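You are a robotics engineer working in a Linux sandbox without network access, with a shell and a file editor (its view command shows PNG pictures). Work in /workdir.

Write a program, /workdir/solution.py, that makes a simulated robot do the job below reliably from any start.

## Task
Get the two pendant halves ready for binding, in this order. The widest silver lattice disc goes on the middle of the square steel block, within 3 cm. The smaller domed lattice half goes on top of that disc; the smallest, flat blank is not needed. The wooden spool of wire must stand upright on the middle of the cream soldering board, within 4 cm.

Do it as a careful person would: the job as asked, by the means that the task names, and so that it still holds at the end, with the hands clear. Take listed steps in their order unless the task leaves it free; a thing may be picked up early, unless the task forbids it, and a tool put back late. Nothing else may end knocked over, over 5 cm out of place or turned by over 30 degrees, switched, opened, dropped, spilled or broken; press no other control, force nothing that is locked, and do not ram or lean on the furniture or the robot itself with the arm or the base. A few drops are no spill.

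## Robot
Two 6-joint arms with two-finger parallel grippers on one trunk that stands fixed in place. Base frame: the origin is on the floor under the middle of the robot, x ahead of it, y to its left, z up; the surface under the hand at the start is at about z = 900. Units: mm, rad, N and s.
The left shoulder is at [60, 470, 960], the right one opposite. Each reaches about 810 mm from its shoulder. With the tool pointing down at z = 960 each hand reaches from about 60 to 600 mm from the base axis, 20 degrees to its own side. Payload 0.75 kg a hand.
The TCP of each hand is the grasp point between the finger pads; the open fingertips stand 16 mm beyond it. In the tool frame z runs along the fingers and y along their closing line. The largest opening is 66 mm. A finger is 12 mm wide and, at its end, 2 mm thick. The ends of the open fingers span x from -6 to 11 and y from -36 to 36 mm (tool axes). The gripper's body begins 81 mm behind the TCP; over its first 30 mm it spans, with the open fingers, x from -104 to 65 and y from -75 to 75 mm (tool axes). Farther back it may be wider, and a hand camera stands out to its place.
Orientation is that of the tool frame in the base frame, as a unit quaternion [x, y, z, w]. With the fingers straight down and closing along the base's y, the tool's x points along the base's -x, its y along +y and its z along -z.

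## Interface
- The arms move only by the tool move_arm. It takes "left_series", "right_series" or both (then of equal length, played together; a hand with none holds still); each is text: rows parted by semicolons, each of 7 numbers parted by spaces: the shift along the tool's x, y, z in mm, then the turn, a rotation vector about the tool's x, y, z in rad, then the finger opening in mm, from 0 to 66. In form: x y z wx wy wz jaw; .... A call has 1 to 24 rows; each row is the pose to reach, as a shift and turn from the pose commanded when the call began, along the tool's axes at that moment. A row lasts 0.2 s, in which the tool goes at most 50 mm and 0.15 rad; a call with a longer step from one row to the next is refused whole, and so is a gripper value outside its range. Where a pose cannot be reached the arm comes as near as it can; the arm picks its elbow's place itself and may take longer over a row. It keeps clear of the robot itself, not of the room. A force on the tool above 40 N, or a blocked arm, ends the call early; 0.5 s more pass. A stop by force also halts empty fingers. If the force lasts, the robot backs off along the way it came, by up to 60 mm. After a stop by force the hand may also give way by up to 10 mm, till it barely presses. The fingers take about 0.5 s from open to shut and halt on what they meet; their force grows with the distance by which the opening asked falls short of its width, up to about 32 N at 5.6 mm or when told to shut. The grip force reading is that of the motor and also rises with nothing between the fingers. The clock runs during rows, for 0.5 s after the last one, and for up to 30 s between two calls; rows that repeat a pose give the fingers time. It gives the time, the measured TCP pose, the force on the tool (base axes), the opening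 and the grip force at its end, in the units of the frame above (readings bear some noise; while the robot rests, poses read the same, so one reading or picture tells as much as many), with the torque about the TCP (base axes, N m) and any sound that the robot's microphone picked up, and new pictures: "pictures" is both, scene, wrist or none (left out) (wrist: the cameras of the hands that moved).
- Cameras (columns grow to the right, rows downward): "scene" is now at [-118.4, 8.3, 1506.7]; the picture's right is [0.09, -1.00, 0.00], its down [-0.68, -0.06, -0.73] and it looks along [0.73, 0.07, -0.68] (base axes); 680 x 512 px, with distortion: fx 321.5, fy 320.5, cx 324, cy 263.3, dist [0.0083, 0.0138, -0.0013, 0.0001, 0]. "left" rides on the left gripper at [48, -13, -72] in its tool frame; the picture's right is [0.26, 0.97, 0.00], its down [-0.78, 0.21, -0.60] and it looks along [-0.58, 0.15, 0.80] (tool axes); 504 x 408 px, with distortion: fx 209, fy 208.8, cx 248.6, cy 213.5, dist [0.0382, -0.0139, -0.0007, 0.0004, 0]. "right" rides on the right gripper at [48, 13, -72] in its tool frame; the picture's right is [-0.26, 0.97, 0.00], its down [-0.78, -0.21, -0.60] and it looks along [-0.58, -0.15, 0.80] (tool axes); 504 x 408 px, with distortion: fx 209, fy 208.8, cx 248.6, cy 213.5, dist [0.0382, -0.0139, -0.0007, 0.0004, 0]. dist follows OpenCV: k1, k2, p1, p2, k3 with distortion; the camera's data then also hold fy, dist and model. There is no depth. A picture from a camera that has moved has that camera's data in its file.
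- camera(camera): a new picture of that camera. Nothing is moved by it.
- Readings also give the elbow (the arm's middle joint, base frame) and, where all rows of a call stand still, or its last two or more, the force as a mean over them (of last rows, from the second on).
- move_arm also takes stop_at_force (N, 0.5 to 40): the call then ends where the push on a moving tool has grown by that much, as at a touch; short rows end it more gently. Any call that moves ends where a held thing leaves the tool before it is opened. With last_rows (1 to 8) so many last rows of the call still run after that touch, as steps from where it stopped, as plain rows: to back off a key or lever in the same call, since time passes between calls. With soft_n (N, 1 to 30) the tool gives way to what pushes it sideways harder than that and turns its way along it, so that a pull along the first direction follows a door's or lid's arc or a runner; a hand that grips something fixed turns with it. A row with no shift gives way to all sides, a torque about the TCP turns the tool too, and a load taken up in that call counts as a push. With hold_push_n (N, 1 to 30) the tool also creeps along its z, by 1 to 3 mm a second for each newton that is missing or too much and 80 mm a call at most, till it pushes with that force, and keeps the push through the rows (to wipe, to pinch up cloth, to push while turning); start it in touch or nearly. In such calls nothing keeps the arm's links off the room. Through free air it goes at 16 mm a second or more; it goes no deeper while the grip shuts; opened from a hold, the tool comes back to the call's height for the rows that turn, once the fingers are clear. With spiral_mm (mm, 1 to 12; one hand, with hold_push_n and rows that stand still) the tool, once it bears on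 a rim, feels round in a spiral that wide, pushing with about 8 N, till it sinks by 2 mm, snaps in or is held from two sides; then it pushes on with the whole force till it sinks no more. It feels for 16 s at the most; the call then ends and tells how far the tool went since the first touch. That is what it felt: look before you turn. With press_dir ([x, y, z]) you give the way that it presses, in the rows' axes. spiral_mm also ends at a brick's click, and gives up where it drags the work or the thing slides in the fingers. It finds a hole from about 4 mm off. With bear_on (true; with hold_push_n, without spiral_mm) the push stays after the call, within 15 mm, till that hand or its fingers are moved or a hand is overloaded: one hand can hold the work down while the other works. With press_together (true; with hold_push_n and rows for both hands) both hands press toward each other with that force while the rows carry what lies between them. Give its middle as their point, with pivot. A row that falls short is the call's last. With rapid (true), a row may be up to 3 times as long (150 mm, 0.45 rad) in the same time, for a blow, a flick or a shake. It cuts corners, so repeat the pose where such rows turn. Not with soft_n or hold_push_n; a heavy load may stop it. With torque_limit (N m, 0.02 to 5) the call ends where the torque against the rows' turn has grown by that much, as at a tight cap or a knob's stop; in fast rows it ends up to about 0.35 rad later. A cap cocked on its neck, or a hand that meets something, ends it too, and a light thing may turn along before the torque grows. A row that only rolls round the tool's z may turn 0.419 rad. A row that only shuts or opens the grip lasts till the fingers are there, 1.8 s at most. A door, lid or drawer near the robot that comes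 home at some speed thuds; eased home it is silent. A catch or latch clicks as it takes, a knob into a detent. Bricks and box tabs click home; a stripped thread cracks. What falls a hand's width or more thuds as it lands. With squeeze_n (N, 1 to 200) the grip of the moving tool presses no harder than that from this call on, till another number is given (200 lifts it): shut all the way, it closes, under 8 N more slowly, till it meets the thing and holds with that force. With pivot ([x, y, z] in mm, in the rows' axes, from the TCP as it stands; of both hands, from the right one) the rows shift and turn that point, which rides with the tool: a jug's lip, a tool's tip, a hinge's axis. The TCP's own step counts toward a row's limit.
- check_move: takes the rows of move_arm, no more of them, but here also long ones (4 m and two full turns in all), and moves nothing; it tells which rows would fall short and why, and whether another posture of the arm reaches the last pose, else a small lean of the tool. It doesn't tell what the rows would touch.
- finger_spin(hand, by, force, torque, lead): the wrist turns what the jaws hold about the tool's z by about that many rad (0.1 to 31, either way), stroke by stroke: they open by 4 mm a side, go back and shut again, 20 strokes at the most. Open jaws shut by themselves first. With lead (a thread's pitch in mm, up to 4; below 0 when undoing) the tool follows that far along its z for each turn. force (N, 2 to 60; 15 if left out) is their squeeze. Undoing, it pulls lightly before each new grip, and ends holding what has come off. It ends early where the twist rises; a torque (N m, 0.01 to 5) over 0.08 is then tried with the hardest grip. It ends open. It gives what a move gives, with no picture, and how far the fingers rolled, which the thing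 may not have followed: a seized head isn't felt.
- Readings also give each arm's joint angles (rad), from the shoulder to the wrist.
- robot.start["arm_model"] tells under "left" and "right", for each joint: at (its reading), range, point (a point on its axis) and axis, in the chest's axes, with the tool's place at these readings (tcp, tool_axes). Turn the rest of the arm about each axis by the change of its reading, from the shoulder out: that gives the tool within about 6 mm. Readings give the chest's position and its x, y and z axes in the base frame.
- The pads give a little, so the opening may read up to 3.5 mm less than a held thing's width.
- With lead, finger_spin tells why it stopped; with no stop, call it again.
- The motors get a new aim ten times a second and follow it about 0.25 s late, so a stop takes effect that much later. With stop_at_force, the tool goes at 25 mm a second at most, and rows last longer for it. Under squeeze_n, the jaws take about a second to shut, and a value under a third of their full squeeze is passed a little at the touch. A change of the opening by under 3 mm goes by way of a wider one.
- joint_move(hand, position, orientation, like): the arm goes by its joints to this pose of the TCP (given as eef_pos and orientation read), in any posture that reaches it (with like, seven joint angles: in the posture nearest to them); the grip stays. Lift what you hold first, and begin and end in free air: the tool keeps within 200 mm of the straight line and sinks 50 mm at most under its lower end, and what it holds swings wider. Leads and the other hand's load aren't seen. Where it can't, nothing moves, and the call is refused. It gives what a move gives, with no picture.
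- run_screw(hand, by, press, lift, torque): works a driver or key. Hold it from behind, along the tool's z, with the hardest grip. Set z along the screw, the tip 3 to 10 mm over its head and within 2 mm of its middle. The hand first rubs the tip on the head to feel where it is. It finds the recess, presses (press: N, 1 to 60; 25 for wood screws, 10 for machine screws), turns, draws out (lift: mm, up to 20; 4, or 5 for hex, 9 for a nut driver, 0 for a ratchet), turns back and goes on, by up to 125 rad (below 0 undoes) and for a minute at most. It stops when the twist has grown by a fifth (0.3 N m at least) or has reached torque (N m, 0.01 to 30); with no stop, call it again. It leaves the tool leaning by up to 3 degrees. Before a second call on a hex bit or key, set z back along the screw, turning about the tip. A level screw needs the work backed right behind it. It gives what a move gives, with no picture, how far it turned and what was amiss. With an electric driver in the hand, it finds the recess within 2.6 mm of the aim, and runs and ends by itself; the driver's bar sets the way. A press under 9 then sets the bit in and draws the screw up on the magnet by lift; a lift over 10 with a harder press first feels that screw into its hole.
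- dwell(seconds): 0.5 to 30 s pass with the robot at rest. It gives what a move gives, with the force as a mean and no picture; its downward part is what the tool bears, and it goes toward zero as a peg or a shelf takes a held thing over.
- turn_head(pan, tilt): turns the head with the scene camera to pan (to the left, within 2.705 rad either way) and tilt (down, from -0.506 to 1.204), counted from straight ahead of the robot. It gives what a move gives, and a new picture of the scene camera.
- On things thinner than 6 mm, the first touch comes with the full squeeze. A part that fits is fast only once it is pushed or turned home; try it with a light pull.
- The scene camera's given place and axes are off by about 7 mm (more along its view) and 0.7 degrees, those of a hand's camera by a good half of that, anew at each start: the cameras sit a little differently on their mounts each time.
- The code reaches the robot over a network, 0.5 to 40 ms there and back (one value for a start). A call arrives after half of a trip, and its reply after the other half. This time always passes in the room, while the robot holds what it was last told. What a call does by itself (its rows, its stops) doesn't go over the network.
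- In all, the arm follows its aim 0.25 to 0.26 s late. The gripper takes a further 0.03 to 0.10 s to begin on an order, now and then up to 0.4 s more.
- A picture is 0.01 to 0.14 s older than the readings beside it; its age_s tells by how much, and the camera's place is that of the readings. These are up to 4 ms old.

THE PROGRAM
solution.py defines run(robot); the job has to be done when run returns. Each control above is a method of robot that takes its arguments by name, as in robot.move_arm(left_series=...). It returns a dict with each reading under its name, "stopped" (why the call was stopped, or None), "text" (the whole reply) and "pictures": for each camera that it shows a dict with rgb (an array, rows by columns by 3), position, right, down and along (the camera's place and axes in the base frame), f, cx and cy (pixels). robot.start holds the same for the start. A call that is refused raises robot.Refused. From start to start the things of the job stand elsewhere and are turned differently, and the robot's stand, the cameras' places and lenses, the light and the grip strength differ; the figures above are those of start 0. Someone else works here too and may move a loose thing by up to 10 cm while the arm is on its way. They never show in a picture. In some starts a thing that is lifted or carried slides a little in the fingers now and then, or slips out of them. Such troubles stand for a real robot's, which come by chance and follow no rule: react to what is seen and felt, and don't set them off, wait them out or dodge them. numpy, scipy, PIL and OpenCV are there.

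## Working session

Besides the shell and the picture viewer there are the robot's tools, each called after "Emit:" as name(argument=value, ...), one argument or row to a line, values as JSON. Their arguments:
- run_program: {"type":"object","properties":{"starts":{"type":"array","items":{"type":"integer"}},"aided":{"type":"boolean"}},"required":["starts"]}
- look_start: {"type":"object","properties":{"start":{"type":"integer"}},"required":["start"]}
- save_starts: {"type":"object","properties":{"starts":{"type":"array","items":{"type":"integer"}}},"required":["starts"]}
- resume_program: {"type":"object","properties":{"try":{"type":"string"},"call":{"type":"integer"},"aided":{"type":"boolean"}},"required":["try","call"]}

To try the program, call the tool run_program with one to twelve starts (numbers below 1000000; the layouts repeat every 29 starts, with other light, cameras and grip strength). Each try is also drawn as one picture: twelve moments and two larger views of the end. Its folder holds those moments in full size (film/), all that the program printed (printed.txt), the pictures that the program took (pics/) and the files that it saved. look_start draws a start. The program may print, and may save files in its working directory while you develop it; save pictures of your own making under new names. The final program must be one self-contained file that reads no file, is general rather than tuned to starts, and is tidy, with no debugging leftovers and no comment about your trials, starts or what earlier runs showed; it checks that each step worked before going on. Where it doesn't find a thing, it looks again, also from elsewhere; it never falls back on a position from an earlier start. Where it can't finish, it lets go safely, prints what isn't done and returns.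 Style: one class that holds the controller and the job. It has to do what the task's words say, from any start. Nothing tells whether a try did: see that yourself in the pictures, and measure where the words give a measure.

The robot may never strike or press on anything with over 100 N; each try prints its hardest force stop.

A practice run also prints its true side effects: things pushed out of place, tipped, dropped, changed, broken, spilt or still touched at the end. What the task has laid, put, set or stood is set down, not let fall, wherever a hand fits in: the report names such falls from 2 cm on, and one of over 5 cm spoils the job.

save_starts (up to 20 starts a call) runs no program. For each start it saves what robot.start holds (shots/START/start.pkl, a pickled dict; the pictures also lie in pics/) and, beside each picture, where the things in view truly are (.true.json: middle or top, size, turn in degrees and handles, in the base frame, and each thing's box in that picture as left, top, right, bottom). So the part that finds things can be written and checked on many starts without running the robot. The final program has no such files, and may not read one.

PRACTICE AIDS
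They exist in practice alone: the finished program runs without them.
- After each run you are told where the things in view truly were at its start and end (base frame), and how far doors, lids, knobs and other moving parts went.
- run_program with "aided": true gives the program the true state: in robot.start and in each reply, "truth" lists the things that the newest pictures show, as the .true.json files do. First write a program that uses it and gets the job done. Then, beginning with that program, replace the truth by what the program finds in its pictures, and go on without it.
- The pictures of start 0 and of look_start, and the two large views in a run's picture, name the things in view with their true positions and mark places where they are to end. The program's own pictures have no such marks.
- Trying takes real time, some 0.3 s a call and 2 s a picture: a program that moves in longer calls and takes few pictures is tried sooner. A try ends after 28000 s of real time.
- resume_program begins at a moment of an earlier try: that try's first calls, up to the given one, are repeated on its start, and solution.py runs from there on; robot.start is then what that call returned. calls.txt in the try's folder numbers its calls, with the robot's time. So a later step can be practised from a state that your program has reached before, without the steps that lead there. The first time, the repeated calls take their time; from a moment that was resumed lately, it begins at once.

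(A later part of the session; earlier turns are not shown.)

```bash
cd /workdir && cat src/50_control.py | sed -n 1,520p
```

```text
class PendantJob:
    """The controller and the job. A step that cannot go on raises RuntimeError, and the bench is surveyed anew."""

    def __init__(self, robot):
        self.robot = robot
        self.reply = robot.start
        self.arms = {hand: make_arm(robot.start, hand) for hand in HANDS}
        self.command = {hand: self.pose(hand) for hand in HANDS}
        self.jaw = dict.fromkeys(HANDS, OPEN)
        self.parked = dict.fromkeys(HANDS, False)
        self.mounts = {}
        self.gazes = cycle(GAZES)
        self.gaze = next(self.gazes)
        self.scene = None
        self.offset = np.zeros(3)       # where the working hand finds things, less where the head sees them
        self.footward = np.zeros(3)     # which way the foot of a lying spool points, where that is known
        self.held = None
        self.examined = []
        self.done = []
        for hand in HANDS:
            if hand in robot.start.get("pictures", {}):
                self.hand_view(hand, robot.start)

    # ------------------------------------------------------------ readings

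    def pose(self, hand):
        return (np.array(self.reply[hand + "_eef_pos"], float),
                Rotation.from_quat(self.reply[hand + "_orientation"]).as_matrix())

    def tip(self, hand):
        tcp, axes = self.pose(hand)
        return tcp + axes @ TIP

    def axes(self, hand):
        return self.pose(hand)[1]

    def gap(self, hand):
        return float(self.reply[hand + "_finger_gap"])

    def hand_view(self, hand, reply=None):
        """A new picture from a hand's camera, whose mount is calibrated on the open fingers."""
        view = make_view((reply or self.robot.camera(camera=hand))["pictures"][hand])
        tcp, axes = self.pose(hand)
        known = self.mounts.get(hand)
        if self.gap(hand) > OPEN - 2 and (known is None or known.contrast < 0.6):
            local = SimpleNamespace(**{**vars(view), "eye": axes.T @ (view.eye - tcp), "axes": axes.T @ view.axes})
            mount = calibrate_mount(local, self.gap(hand))
            if mount and (known is None or mount.contrast > known.contrast):
                known = self.mounts[hand] = mount
        if known:
            view.eye, view.axes = tcp + axes @ known.eye, axes @ known.axes
        return view

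    # -------------------------------------------------------------- motion

    def send(self, hand, poses, **options):
        """Play TCP poses as rows and keep track of the commanded pose.

        On a stretched arm the joints' friction alone can trip the force limit, so such a move is resumed once.
        """
        resume = True
        while poses:
            batch, poses = poses[:24], poses[24:]
            origin, frame = self.command[hand]
            rows = [(*(frame.T @ (tcp - origin)), *turn_vector(frame.T @ axes), self.jaw[hand]) for tcp, axes in batch]
            series = "; ".join(" ".join(f"{value:.5f}" for value in row) for row in rows)
            self.reply = self.robot.move_arm(**{hand + "_series": series}, **options)
            here, stop = self.pose(hand), self.reply["stopped"]
            self.command[hand] = here if stop else batch[-1]
            if stop:
                span = length(shoulder_to_wrist(self.arms[hand], self.tip(hand), here[1]))
                if not (resume and "force" in stop and span > SPAN[1] - 40):
                    raise RuntimeError(stop)
                resume, poses = False, steps([here] + batch[nearest(batch, here):] + poses, 10.0, 0.1)
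            elif "out of reach" in self.reply["text"]:
                way = steps([(origin, frame)] + batch, 1.0, 0.005)
                self.command[hand] = way[nearest(way, here)]
                raise RuntimeError(f"a pose was out of the {hand} hand's reach")

    def follow(self, hand, waypoints, stride=32.0):
        """Take the tip through (place, axes) waypoints, leading each joint by what its friction will cost."""
        arm = self.arms[hand]
        angles = inverse(arm, *self.pose(hand), np.array(self.reply[hand + "_joint angles"], float)[arm.live])
        backward, onward = trail(arm, self.tip(hand))
        lead = np.clip(inverse(arm, *self.command[hand], angles) - angles, backward - 0.02, onward + 0.015)
        commands = [self.command[hand]]
        for tip, axes in steps([(self.tip(hand), self.axes(hand))] + waypoints, stride, 0.11):
            wanted = inverse(arm, within_reach(arm, tip, axes) - axes @ TIP, axes, angles)
            run = wanted - angles
            backward, onward = trail(arm, tip)
            needed = np.where(run > 0, onward, backward)
            rate = np.where((needed - lead) * run > 0, 6.0, 0.15) * np.abs(run)
            lead = lead + np.clip(needed - lead, -rate, rate)
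            angles = wanted
            commands.append(forward(arm, angles + lead)[:2])
        self.send(hand, steps(commands, 48.0, 0.145))

    def reach(self, hand, tip, axes, stride=12.0, within=4.0):
        """Go straight to a pose, and correct what the readings say is still missing."""
        tip = within_reach(self.arms[hand], tip, axes)
        for _ in range(3):
            if length(self.tip(hand) - tip) < within and length(self.axes(hand) - axes) < 0.03:
                break
            self.follow(hand, [(tip, axes)], stride)

    def nudge(self, hand, shift, roll=0.0):
        """Shift the command, and raise the closing line's left end by the roll."""
        tcp, axes = self.command[hand]
        self.send(hand, steps([(tcp, axes), (tcp + shift, turn(roll * np.cross(axes[:, 1], UP)) @ axes)], 4.0, 0.1))

    def set_jaw(self, hand, opening, **options):
        self.jaw[hand] = opening
        self.send(hand, [self.command[hand]] * 3, **options)

    def sink(self, hand, goal, beyond=0.0, roll=None):
        """Lower the tip in small steps onto the goal, or this far beyond it. True if it came to bear on something.

        The tip bears when it stays behind the command; above the goal that may just be the joints' friction.
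        """
        slack, sliding, roll = 0.0, False, self.axes(hand)[2, 1] if roll is None else roll
        for _ in range(60):
            before = self.tip(hand)
            error = goal - before
            if error[2] > beyond - 0.6:
                break
            drop = float(np.clip(abs(error[2]) - 3, 1.5, 4.0 if error[2] < 0 else 2.5))
            askew = np.clip(roll - self.axes(hand)[2, 1], -0.03, 0.03)
            self.nudge(hand, at_height(np.clip(0.6 * error, -4, 4) * (slack == 0), -drop),
                       0.7 * askew * (slack == 0 and abs(askew) > 0.01))
            followed = before[2] - self.tip(hand)[2] > 0.62 * drop
            slack, sliding = 0.0 if followed else slack + drop, sliding or followed
            if self.reply[hand + "_force"][2] > BEARING or slack > (5 if sliding and error[2] > -4 else 36):
                self.nudge(hand, min(slack + 2, 7 if self.held else 3) * UP)
                return True
        return False

    def rest_pose(self, hand, outward):
        """A high pose near the shoulder, turned outward by this angle."""
        arm = self.arms[hand]
        heading = outward * np.sign(arm.shoulder[1])
        return at_height(arm.shoulder + 290 * ahead(heading), BENCH + 225), attitude(heading, 0)

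    def look_down_on(self, hand, place, heading):
        """Bring an empty hand over a place, above everything on the bench, and take as steep a picture as it can."""
        for lean in np.arange(0.1, 1.2, 0.05):
            axes = attitude(heading, lean)
            tip = at_height(place - (TRAVEL_HEIGHT - place[2]) * np.tan(lean) * ahead(heading), TRAVEL_HEIGHT)
            if comfortable(self.arms[hand], tip, axes, 32 - 20 * lean):
                break
        else:
            raise RuntimeError(f"the {hand} hand cannot look at {place[:2].round()}")
        here = self.tip(hand)
        if self.parked[hand]:
            way = [self.rest_pose(hand, 0.3), self.rest_pose(hand, -0.4)]
        else:
            way = [(at_height(here, max(here[2], TRAVEL_HEIGHT)), self.axes(hand))]
        self.parked[hand], self.jaw[hand] = False, OPEN
        self.follow(hand, way + [(tip, axes)])
        return self.hand_view(hand)

    def park(self, hand):
        if not self.parked[hand]:
            here = self.tip(hand)
            if here[2] < TRAVEL_HEIGHT - 15:
                self.follow(hand, [(at_height(here, TRAVEL_HEIGHT), self.axes(hand))], 20.0)
            self.jaw[hand] = OPEN
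            self.follow(hand, [self.rest_pose(hand, outward) for outward in (-0.4, 0.3, 1.0)])
            self.parked[hand] = True

    # ------------------------------------------------------------ surveying

    def survey(self):
        """Look at the bench with both hands out of the way, and take back steps that no longer hold."""
        for hand in HANDS:
            self.park(hand)
        self.reply = self.robot.turn_head(pan=self.gaze[0], tilt=self.gaze[1])
        self.scene = read_scene(make_view(self.reply["pictures"]["scene"]))
        for name, slab in self.scene.slabs.items():
            if slab.seen < 0.6:
                self.look_elsewhere(name)
        for name in self.done:
            slab, tolerance = STEPS[name]
            middle = self.scene.slabs[slab].centre
            if all(thing.lying or length(thing.foot - middle) > tolerance + 10 for thing in self.candidates(name)):
                print(f"The {name} is no longer on the middle of the {slab}.")
                self.done = self.done[:self.done.index(name)]
                break

    def look_elsewhere(self, name):
        self.gaze = next(self.gazes)
        raise RuntimeError(f"the {name} is not in view")

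    def candidates(self, name):
        return self.scene.spools if name == "spool" else self.scene.lattices

    def likeliest(self, name):
        """The candidate to examine next: one known to be the thing, else the one that disappointed least."""
        def order(thing):
            kinds = [seen.kind for seen in self.examined
                     if seen.lying == thing.lying and length(seen.foot - thing.foot) < 12]
            return -1 if kinds[-1:] == [name] else sum(4 if kind else 1 for kind in kinds), not thing.clear, thing.rank

        if not self.candidates(name):
            self.look_elsewhere(name)
        return min(self.candidates(name), key=order)

    def obstacles(self, thing, over=None):
        """The posts of everything but the thing itself, and but what lies at or under the place `over`."""
        slabs = [slab for slab in self.scene.slabs.values() if over is None or inset(slab, over) < 0]
        loose = [other for other in self.scene.spools + self.scene.lattices
                 if other.clear and length(other.foot - thing.foot) > 30
                 and (over is None or length(other.foot - over) > 25)]
        return np.vstack([thing.others] + [other.posts for other in slabs + loose])

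    def plan(self, name, thing, arms):
        """A grip that takes the thing to its slab or, where no hand can, to a free place where another hand can."""
        def grip_for(source, target):
            return plan_grip(arms, name, source, target, self.obstacles(thing, source), self.obstacles(thing, target))

        if thing.lying:
            return plan_lying_grip(arms, thing, self.footward, self.obstacles(thing, thing.foot))
        middle = self.scene.slabs[STEPS[name][0]].centre
        places = sorted(free_places(self.obstacles(thing)), key=lambda place: length(place - middle))
        relays = (grip_for(thing.foot, place) for place in places[:40] if grip_for(place, middle))
        return grip_for(thing.foot, middle) or next(filter(None, relays), None)

    def arm_in_scene(self, hand):
        """The arm, for planning, in the frame in which the head sees things."""
        return SimpleNamespace(shoulder=self.arms[hand].shoulder - self.offset)

    def note_offset(self, thing, found):
        self.offset = np.clip(found - thing.foot, -HEAD_ERROR, HEAD_ERROR)

    def replan(self, grip, found):
        """Suit the grip to where the hand's camera has found the thing."""
        self.note_offset(grip.thing, found)
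        vars(grip).update(vars(self.plan(grip.name, grip.thing, {grip.hand: self.arm_in_scene(grip.hand)}) or grip))

    def plan_righting(self, grip, toward_foot):
        if not plan_raising(self.arm_in_scene(grip.hand), grip, toward_foot, self.obstacles(grip.thing)):
            raise RuntimeError(f"there is no room to turn the {grip.name} the right way up")

    # ------------------------------------------------------------- handling

    def level(self, grip, tilt):
        """Axes of the grip, trimmed by the tilt that level things appear to have: the hand's own error."""
        grip.roll, pitch = np.clip((turn(-UP * grip.heading) @ [*tilt, 0])[:2], -0.12, 0.12)
        if self.held is None:
            grip.lean = min(grip.lean, (1.18 if grip.name == "spool" else 0.95) - pitch)
        return attitude(grip.heading, grip.lean, grip.roll)

    def look_aslant(self, grip, rim):
        axes = attitude(grip.heading, grip.lean)
        self.follow(grip.hand, [(rim.centre + rise * UP, axes) for rise in (70, 38)], 20.0)
        return self.hand_view(grip.hand)

    def examine_half(self, grip):
        """What kind of lattice piece a candidate is, by two near looks, and its rim.

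        Pieces may lie close together, so a rim that the last look there did not take for this one is passed over.
        """
        thing = grip.thing
        last = [seen for seen in self.examined[:-1] if length(seen.foot - thing.foot) < 70][-1:]
        passed = [seen.rim for seen in last if seen.kind != grip.name and hasattr(seen, "rim")]
        view = self.look_down_on(grip.hand, thing.foot, grip.heading)
        steep = find_rim(view, thing.foot + 5 * UP, 56, RIM_TILTS, but=passed)
        if steep.seen < 0.45:
            return None, steep
        thing.rim = steep.centre
        self.replan(grip, steep.centre)
        slant = find_rim(self.look_aslant(grip, steep), steep.centre, 18, steep.tilt + 0.3 * RIM_TILTS)
        depth, agreement = bowl_depth(steep, slant)
        if slant.seen < 0.4 or agreement < 0.3:
            return None, slant
        thing.upturned = depth < -2     # only the piece that fell from the hand lies so
        return grip.name if thing.upturned else min(DEPTHS, key=lambda name: abs(DEPTHS[name] - depth)), slant

    def examine_spool(self, grip):
        """Whether a candidate is the spool, by two near looks, and its outline."""
        hand, thing = grip.hand, grip.thing
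        spool = find_spool(self.look_down_on(hand, thing.foot + 25 * UP, grip.heading), thing.foot, 80, thing.lying)
        if spool.real:
            self.replan(grip, spool.centre)
            axes = attitude(grip.heading, grip.lean)
            eye = axes @ (EYE - TIP)
            if thing.lying:
                tip = at_height(spool.centre - 85 * ahead(grip.heading) - eye, spool.centre[2] + 55)
            else:
                tip = at_height(spool.centre - 45 * axes[:, 2], spool.centre[2] + 105 - eye[2])
            self.follow(hand, [(tip, axes)], 20.0)
            spool = find_spool(self.hand_view(hand), spool.centre, 20, thing.lying)
        return "spool" if spool.real else None, spool

    def prepare_turning(self, grip, rim):
        """An upturned piece is stood on its edge, a little past upright, from where it sinks onto its bowl."""
        foot = grip.thing.foot
        cost, heading = best_stance(self.arm_in_scene(grip.hand), foot, TIP, RAISING_LEAN, grip.opening,
                                    self.obstacles(grip.thing, foot), np.linspace(-1.8, 1.8, 19))
        if cost < 1.5:
            self.follow(grip.hand, [(at_height(rim.centre, TRAVEL_HEIGHT), attitude(way, 0.3))
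                                    for way in (grip.heading, heading)])
            grip.heading, grip.lean = heading, RAISING_LEAN
        self.plan_righting(grip, True)
        return find_rim(self.look_aslant(grip, rim), grip.thing.rim, 18, 0.15 * RIM_TILTS, 0.04, upturned=True)

    def surround_half(self, grip, rim):
        """Bring the fingertips down on both sides of a rim; gives the foot of the piece."""
        upturned = grip.thing.upturned
        if upturned:
            rim = self.prepare_turning(grip, rim)
        hand, axes = grip.hand, self.level(grip, rim.tilt)
        height = 0.7 if upturned else HEIGHTS[grip.name] - 0.7
        self.jaw[hand] = grip.opening
        self.reach(hand, rim.centre + 12 * UP, axes, 8.0)
        rim = find_rim(self.hand_view(hand), rim.centre, 10, [rim.tilt], 0.01, 6.0, upturned=upturned)
        if rim.seen < 0.4:
            raise RuntimeError(f"the {grip.name} is no longer under the hand")
        foot = rim.centre - height * UP
        self.sink(hand, foot + max(height - 5.0, 0.4) * UP, 7.0 * upturned, grip.roll)
        if length(self.tip(hand) - foot) > 7:
            raise RuntimeError(f"the fingers did not get down around the {grip.name}")
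        return foot

    def surround_spool(self, grip, spool):
        """Slide the fingers along both sides of the spool; gives its foot."""
        hand, axes = grip.hand, self.level(grip, spool.tilt)
        tip = spool.centre + turn([*spool.tilt, 0]) @ UP * SPOOL_GRIP + axes @ (TIP - PAD)
        self.reach(hand, tip - 38 * axes[:, 2], axes)
        self.reach(hand, tip, axes, 8.0, 3.0)
        return spool.centre

    def surround_lying_spool(self, grip, spool):
        """Settle where a lying spool goes and bring the fingers down beside it; gives the point under its middle."""
        hand, axes = grip.hand, attitude(grip.heading, grip.lean)
        self.plan_righting(grip, spool.hole)
        self.footward = ahead(grip.last_heading) * (0 if grip.tumble else 1 if spool.hole else -1)
        tip = spool.centre + axes @ (TIP - PAD) + (SPOOL_RADIUS + 2) * UP
        self.follow(hand, [(tip + 45 * UP, axes)], 16.0)
        self.reach(hand, tip + 25 * UP, axes, 8.0)
        self.sink(hand, tip)
        if length(self.tip(hand) - tip) > 7:
            raise RuntimeError("the fingers did not get down around the spool")
        return spool.centre

    def check_hold(self):
        grip = self.held
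        width = 2 * SPOOL_RADIUS - 2 if grip.name == "spool" else 2 * RIM_RADIUS
        if abs(self.gap(grip.hand) - width) > 5:
            raise RuntimeError(f"the fingers, {self.gap(grip.hand):.0f} mm apart, do not hold the {grip.name}")

    def grasp(self, grip, foot):
        """Shut the fingers, and note the point of the thing that it will be set down on."""
        if grip.tumble:
            far, high = (SPOOL_HEIGHT / 2, SPOOL_RADIUS) if grip.name == "spool" else (RIM_RADIUS, 0.0)
            foot = foot + far * ahead(grip.heading) + high * UP
        self.held = grip
        grip.origin, grip.origin_axes = self.tip(grip.hand), self.axes(grip.hand)
        grip.foot = grip.origin_axes.T @ (foot - grip.origin) * [1, 0, 1]
        self.set_jaw(grip.hand, 0.0, squeeze_n=SQUEEZE)
        self.check_hold()

    def carry(self, foot, axes):
        """Take the held thing, low over the bench and around what stands there, till its foot is at a place."""
        grip = self.held
        hand = grip.hand
        load = grip.foot + ring(RIM_RADIUS, 0, 12)[0] @ axes
        floor = BENCH + self.offset[2] + MARGIN
        way = plan_carry(self.arms[hand], (self.tip(hand), self.axes(hand)), (foot - axes @ grip.foot, axes),
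                         np.vstack([load, hand_points(self.gap(hand))]), floor,
                         self.obstacles(grip.thing) + np.insert(self.offset, 2, 0))
        self.reach(hand, *way[0], 10.0, 5.0)
        self.check_hold()
        self.follow(hand, way[1:], 16.0)
        self.reach(hand, *way[-1], 10.0, 6.0)
        self.check_hold()

    def hover(self, foot, axes):
        self.reach(self.held.hand, foot - axes @ self.held.foot, axes)
        self.check_hold()

    def sight_goal(self):
        """Carry the held thing to its slab and find there, with the hand's camera, where its foot is to go."""
        grip = self.held
        name = STEPS[grip.name][0]
        back = (80 if name == "board" else 32) * ahead(grip.heading)
        middle = grip.target + self.offset
        self.carry(middle - back + MARGIN * UP, attitude(grip.heading, grip.lean, grip.roll))
        for _ in range(3):
            slab = find_slab(self.hand_view(grip.hand), name, middle, 120, True)
            moved = length(slab.centre - middle)
            if slab.seen > 0.45 and moved < 45:
                break
            if slab.seen > 0.35:
                middle = at_height(slab.centre, middle[2])
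            else:
                back = back + 25 * ahead(grip.heading)
            self.carry(middle - back + MARGIN * UP, attitude(grip.heading, grip.lean, grip.roll))
        else:
            raise RuntimeError(f"the {name} is not where it was seen")
        axes = self.level(grip, slab.tilt)
        if grip.name != "dome":
            return slab.centre, axes
        self.hover(slab.centre + 38 * UP, axes)
        disc = find_rim(self.hand_view(grip.hand), slab.centre + 4 * UP, 20, [slab.tilt], 0.01, 4.0)
        if disc.seen < 0.3:
            if length(grip.thing.foot - grip.target) < STEPS["disc"][1]:
                grip.thing.kind = "disc"
            raise RuntimeError("the disc does not show on the block")
        return at_height(disc.centre, slab.centre[2] + 1.3), axes

    def set_down(self, foot, axes):
        """Lower the held thing till it bears, let go and lift the fingers off it."""
        grip = self.held
        self.hover(foot + MARGIN * UP, axes)
        if not self.sink(grip.hand, foot - axes @ grip.foot, 30.0):
            raise RuntimeError(f"nothing bears the {grip.name} where it is to go")
        self.check_hold()
        self.release()

    def release(self):
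        grip, self.held = self.held, None
        hand, axes = grip.hand, self.axes(grip.hand)
        self.set_jaw(hand, grip.opening)
        away = 15 * UP - 45 * axes[:, 2] if grip.name == "spool" else 40 * UP
        self.reach(hand, self.tip(hand) + away, axes, 10.0, 8.0)

    def put_back(self):
        grip = self.held
        self.check_hold()
        if length((self.tip(grip.hand) - grip.origin)[:2]) > 10:
            self.carry(grip.origin + grip.origin_axes @ grip.foot + MARGIN * UP, grip.origin_axes)
        self.sink(grip.hand, grip.origin, 25.0)
        self.release()

    def let_down(self):
        self.sink(self.held.hand, at_height(self.tip(self.held.hand), BENCH + self.offset[2]))
        self.release()

    def recover(self):
        """After a trouble, put back what is still held; failing that, let it down where it is and let go."""
        for action in (self.put_back, self.let_down, self.release):
            if self.held:
                self.attempt(lambda: self.set_jaw(self.held.hand, 0.0))
                if self.gap(self.held.hand) > 2:
                    self.attempt(action)
                else:
                    self.held = None

    # -------------------------------------------------------------- the job

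    def confirm(self, grip, goal):
        """Look at what was set down: it has to be where it was put, and that near the middle of its slab."""
        slab_name, tolerance = STEPS[grip.name]
        view = self.look_down_on(grip.hand, goal, grip.heading)
        slab = find_slab(view, slab_name, goal, 40, True)
        if grip.name == "spool":
            found = find_spool(view, goal, 30)
            there = found.real
        else:
            found = find_rim(view, at_height(goal, slab.centre[2] + 6), 16, [slab.tilt], 0.01, 4.0)
            there = found.seen > 0.3
        off = length((found.centre - slab.centre)[:2])
        if not there or slab.seen < 0.4 or off > tolerance:
            raise RuntimeError(f"the {grip.name} does not show on the middle of the {slab_name}")
        print(f"The {grip.name} is {off:.0f} mm from the middle of the {slab_name}.")
        self.done.append(grip.name)
        if grip.name == "disc":
            self.examined.append(SimpleNamespace(kind="disc", foot=grip.target, lying=False, rim=found.centre))

    def pick_up(self, name):
        thing = self.likeliest(name)
        thing.others = other_things(self.scene, thing)
        self.examined.append(thing)
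        grip = self.plan(name, thing, self.arms)
        if not grip:
            raise RuntimeError(f"no hand can take the {name} from {thing.foot[:2].round()} to its place")
        grip.thing = thing
        thing.kind, outline = (self.examine_spool if name == "spool" else self.examine_half)(grip)
        if thing.kind != name:
            self.gaze = next(self.gazes)
            raise RuntimeError(f"looking for the {name} at {thing.foot[:2].round()} showed {thing.kind or 'nothing'}")
        if name == "spool":
            self.examined += [other for other in self.scene.spools if length(other.foot - thing.foot) > 60]
            foot = (self.surround_lying_spool if thing.lying else self.surround_spool)(grip, outline)
        else:
            foot = self.surround_half(grip, outline)
        self.note_offset(thing, foot)
        self.grasp(grip, foot)

    def put_down(self):
        grip = self.held
        grip.heading, grip.lean = grip.last_heading, grip.lean - grip.tumble
        if grip.target[2] == BENCH:
            goal, axes = grip.target + self.offset, attitude(grip.heading, grip.lean, grip.roll)
            self.carry(goal + MARGIN * UP, axes)
            self.set_down(goal, axes)
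        else:
            goal, axes = self.sight_goal()
            self.set_down(goal, axes)
            self.confirm(grip, goal)

    def attempt(self, action):
        try:
            return action()
        except (RuntimeError, self.robot.Refused) as trouble:
            print(f"Trouble: {trouble}.")

    def advance(self):
        """One round of work; True once the survey shows the whole job done."""
        self.survey()
        if len(self.done) == len(STEPS):
            return True
        self.pick_up(list(STEPS)[len(self.done)])
        self.put_down()
        return False

    def run(self):
        for _ in range(ROUNDS):
```

```bash
cd /workdir && sed -n 520,530p src/50_control.py; cat src/90_run.py; bash build.sh dev2.py; cat dev2.py | head -80; cat hook_tip.py
```

```text
        for _ in range(ROUNDS):
            if self.attempt(self.advance):
                print("The job is done.")
                return
            self.recover()
        self.attempt(self.survey)
        print("Not done: " + (", ".join(f"placing the {name}" for name in STEPS if name not in self.done) or "nothing"))


def run(robot):
    PendantJob(robot).run()
unused ['NAMES'] long []
missing attrs [] unused methods []


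import pickle, traceback, inspect, builtins
np.set_printoptions(precision=1,suppress=True,linewidth=200)
DBG=[]
def dbg(*a): DBG.append(' '.join(str(x) for x in a))
def print(*a): dbg('PRINT',*a); builtins.print(*a)
NAMES={'disc':'part-formed pendant half','dome':'finished pendant half','spool':'binding wire spool','block':'steel bench block','board':'soldering board'}
class Rec:
    def __init__(s,robot):
        s.r=robot; s.start=robot.start; s.Refused=robot.Refused; s.log=[('start',{},robot.start)]; s.T={}; s.job=None; s.upd(robot.start)
    def upd(s,r):
        for th in r.get('truth') or []:
            if 'centre' in th and 'size' in th:
                old=s.T.get(th['name']); s.T[th['name']]=th
                if old and 'ring' not in th['name'].split() and (length(np.array(old['centre'])-th['centre'])>2.5 or abs(old.get('tilt',0)-th.get('tilt',0))>2): dbg('      T',th['name'][:9],th['centre'],th.get('tilt'))
    def __getattr__(s,n):
        def f(**kw):
            st=[fr.function for fr in inspect.stack(0)[1:8] if fr.function not in('send','attempt','run','advance','hand_view','pick_up','put_down','<lambda>','w')]
            tag='/'.join(st[:3][::-1]); r=getattr(s.r,n)(**kw)
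            if n=='move_arm':
                h='left' if 'left_series' in kw else 'right'; R=Rotation.from_quat(r[h+'_orientation']).as_matrix()
                dbg(' ',len(s.log),tag,h[0],np.array(r[h+'_eef_pos'])+R@TIP,'F',r[h+'_force'],r[h+'_finger_gap'])
            s.upd(r)
            s.log.append((n+':'+tag,dict(kw=kw,reply=s.job.reply if n=='camera' else None,cmd=dict(s.job.command),T=dict(s.T)),r)); return r
        return f
def spy(name,show):
    g=globals()[name]
    def w(*a,**k):
        r=g(*a,**k); dbg('   *',name,show(r)); return r
    globals()[name]=w
def run(robot):
    DBG.clear(); R=Rec(robot); j=R.job=PendantJob(R)
    fit=lambda r:f'{r.centre} tilt {np.degrees(r.tilt)} seen {r.seen:.2f} score {getattr(r,"score",0):.2f}'+(f' dip {r.dip:.2f} {r.axis}' if hasattr(r,'dip') else '')
    for n in('find_rim','find_slab','find_spool'): spy(n,fit)
    spy('bowl_depth',lambda r:f'{r[0]} {r[1]:.2f}'); spy('calibrate_mount',lambda r:r and f'{r.eye} {r.contrast:.2f}')
    spy('plan_grip',lambda g:g and f'{g.name} {g.hand} cost - lean {g.lean:.2f} head {g.heading:.2f} {g.last_heading:.2f}')
    spy('plan_lying_grip',lambda g:g and f'{g.hand} lean {g.lean:.2f} head {g.heading:.2f}')
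    spy('plan_carry',lambda w:f'top {max(p[2] for p,_ in w):.0f} first {w[0][0]} mid {w[len(w)//2][0]} end {w[-1][0]}')
    spy('read_scene',lambda S:' '.join(f'{"Y" if t.lying else k}{t.foot.astype(int)}{"+" if t.clear else "-"}{t.rank:.1f}' for k,T in(('S',S.spools),('L',S.lattices)) for t in T))
    hv=j.hand_view
    def hand_view(h,reply=None):
        v=hv(h,reply); R.log[-1][1]['cam']=(v.eye,v.axes); dbg(' ',len(R.log)-1,'picture'); return v
    j.hand_view=hand_view
    try:
        globals().get('hook',lambda *a:None)(j,R); j.run()
    except Exception: dbg(traceback.format_exc()); builtins.print(traceback.format_exc()[-300:])
    finally: pickle.dump(R.log,open('log.pkl','wb')); open('debug.txt','w').write('\n'.join(DBG)+'\n')
def hook(j,R):
    STEPS.pop('disc',None); STEPS.pop('dome',None)
    mode=int(abs(R.start['left_eef_pos'][0]+R.start['right_eef_pos'][2])*10+0.5)%4
    put=j.put_down
    def tipped():
        j.put_down=put; g=j.held; h=g.hand
        print('mode',mode)
        if mode>=2:
            g.heading=g.last_heading; goal,axes=j.sight_goal(); j.hover(goal+10*UP,axes)
        else:
            goal=j.tip(h)+j.axes(h)@g.foot; j.hover(goal+12*UP,j.axes(h))
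        lean=g.lean-0.62 if mode%2 or g.lean>0.72 else g.lean+0.6
        axes=attitude(g.heading,lean); j.reach(h,goal+(16 if lean<g.lean else 26)*UP-axes@g.foot,axes); j.release()
    j.put_down=tipped
```

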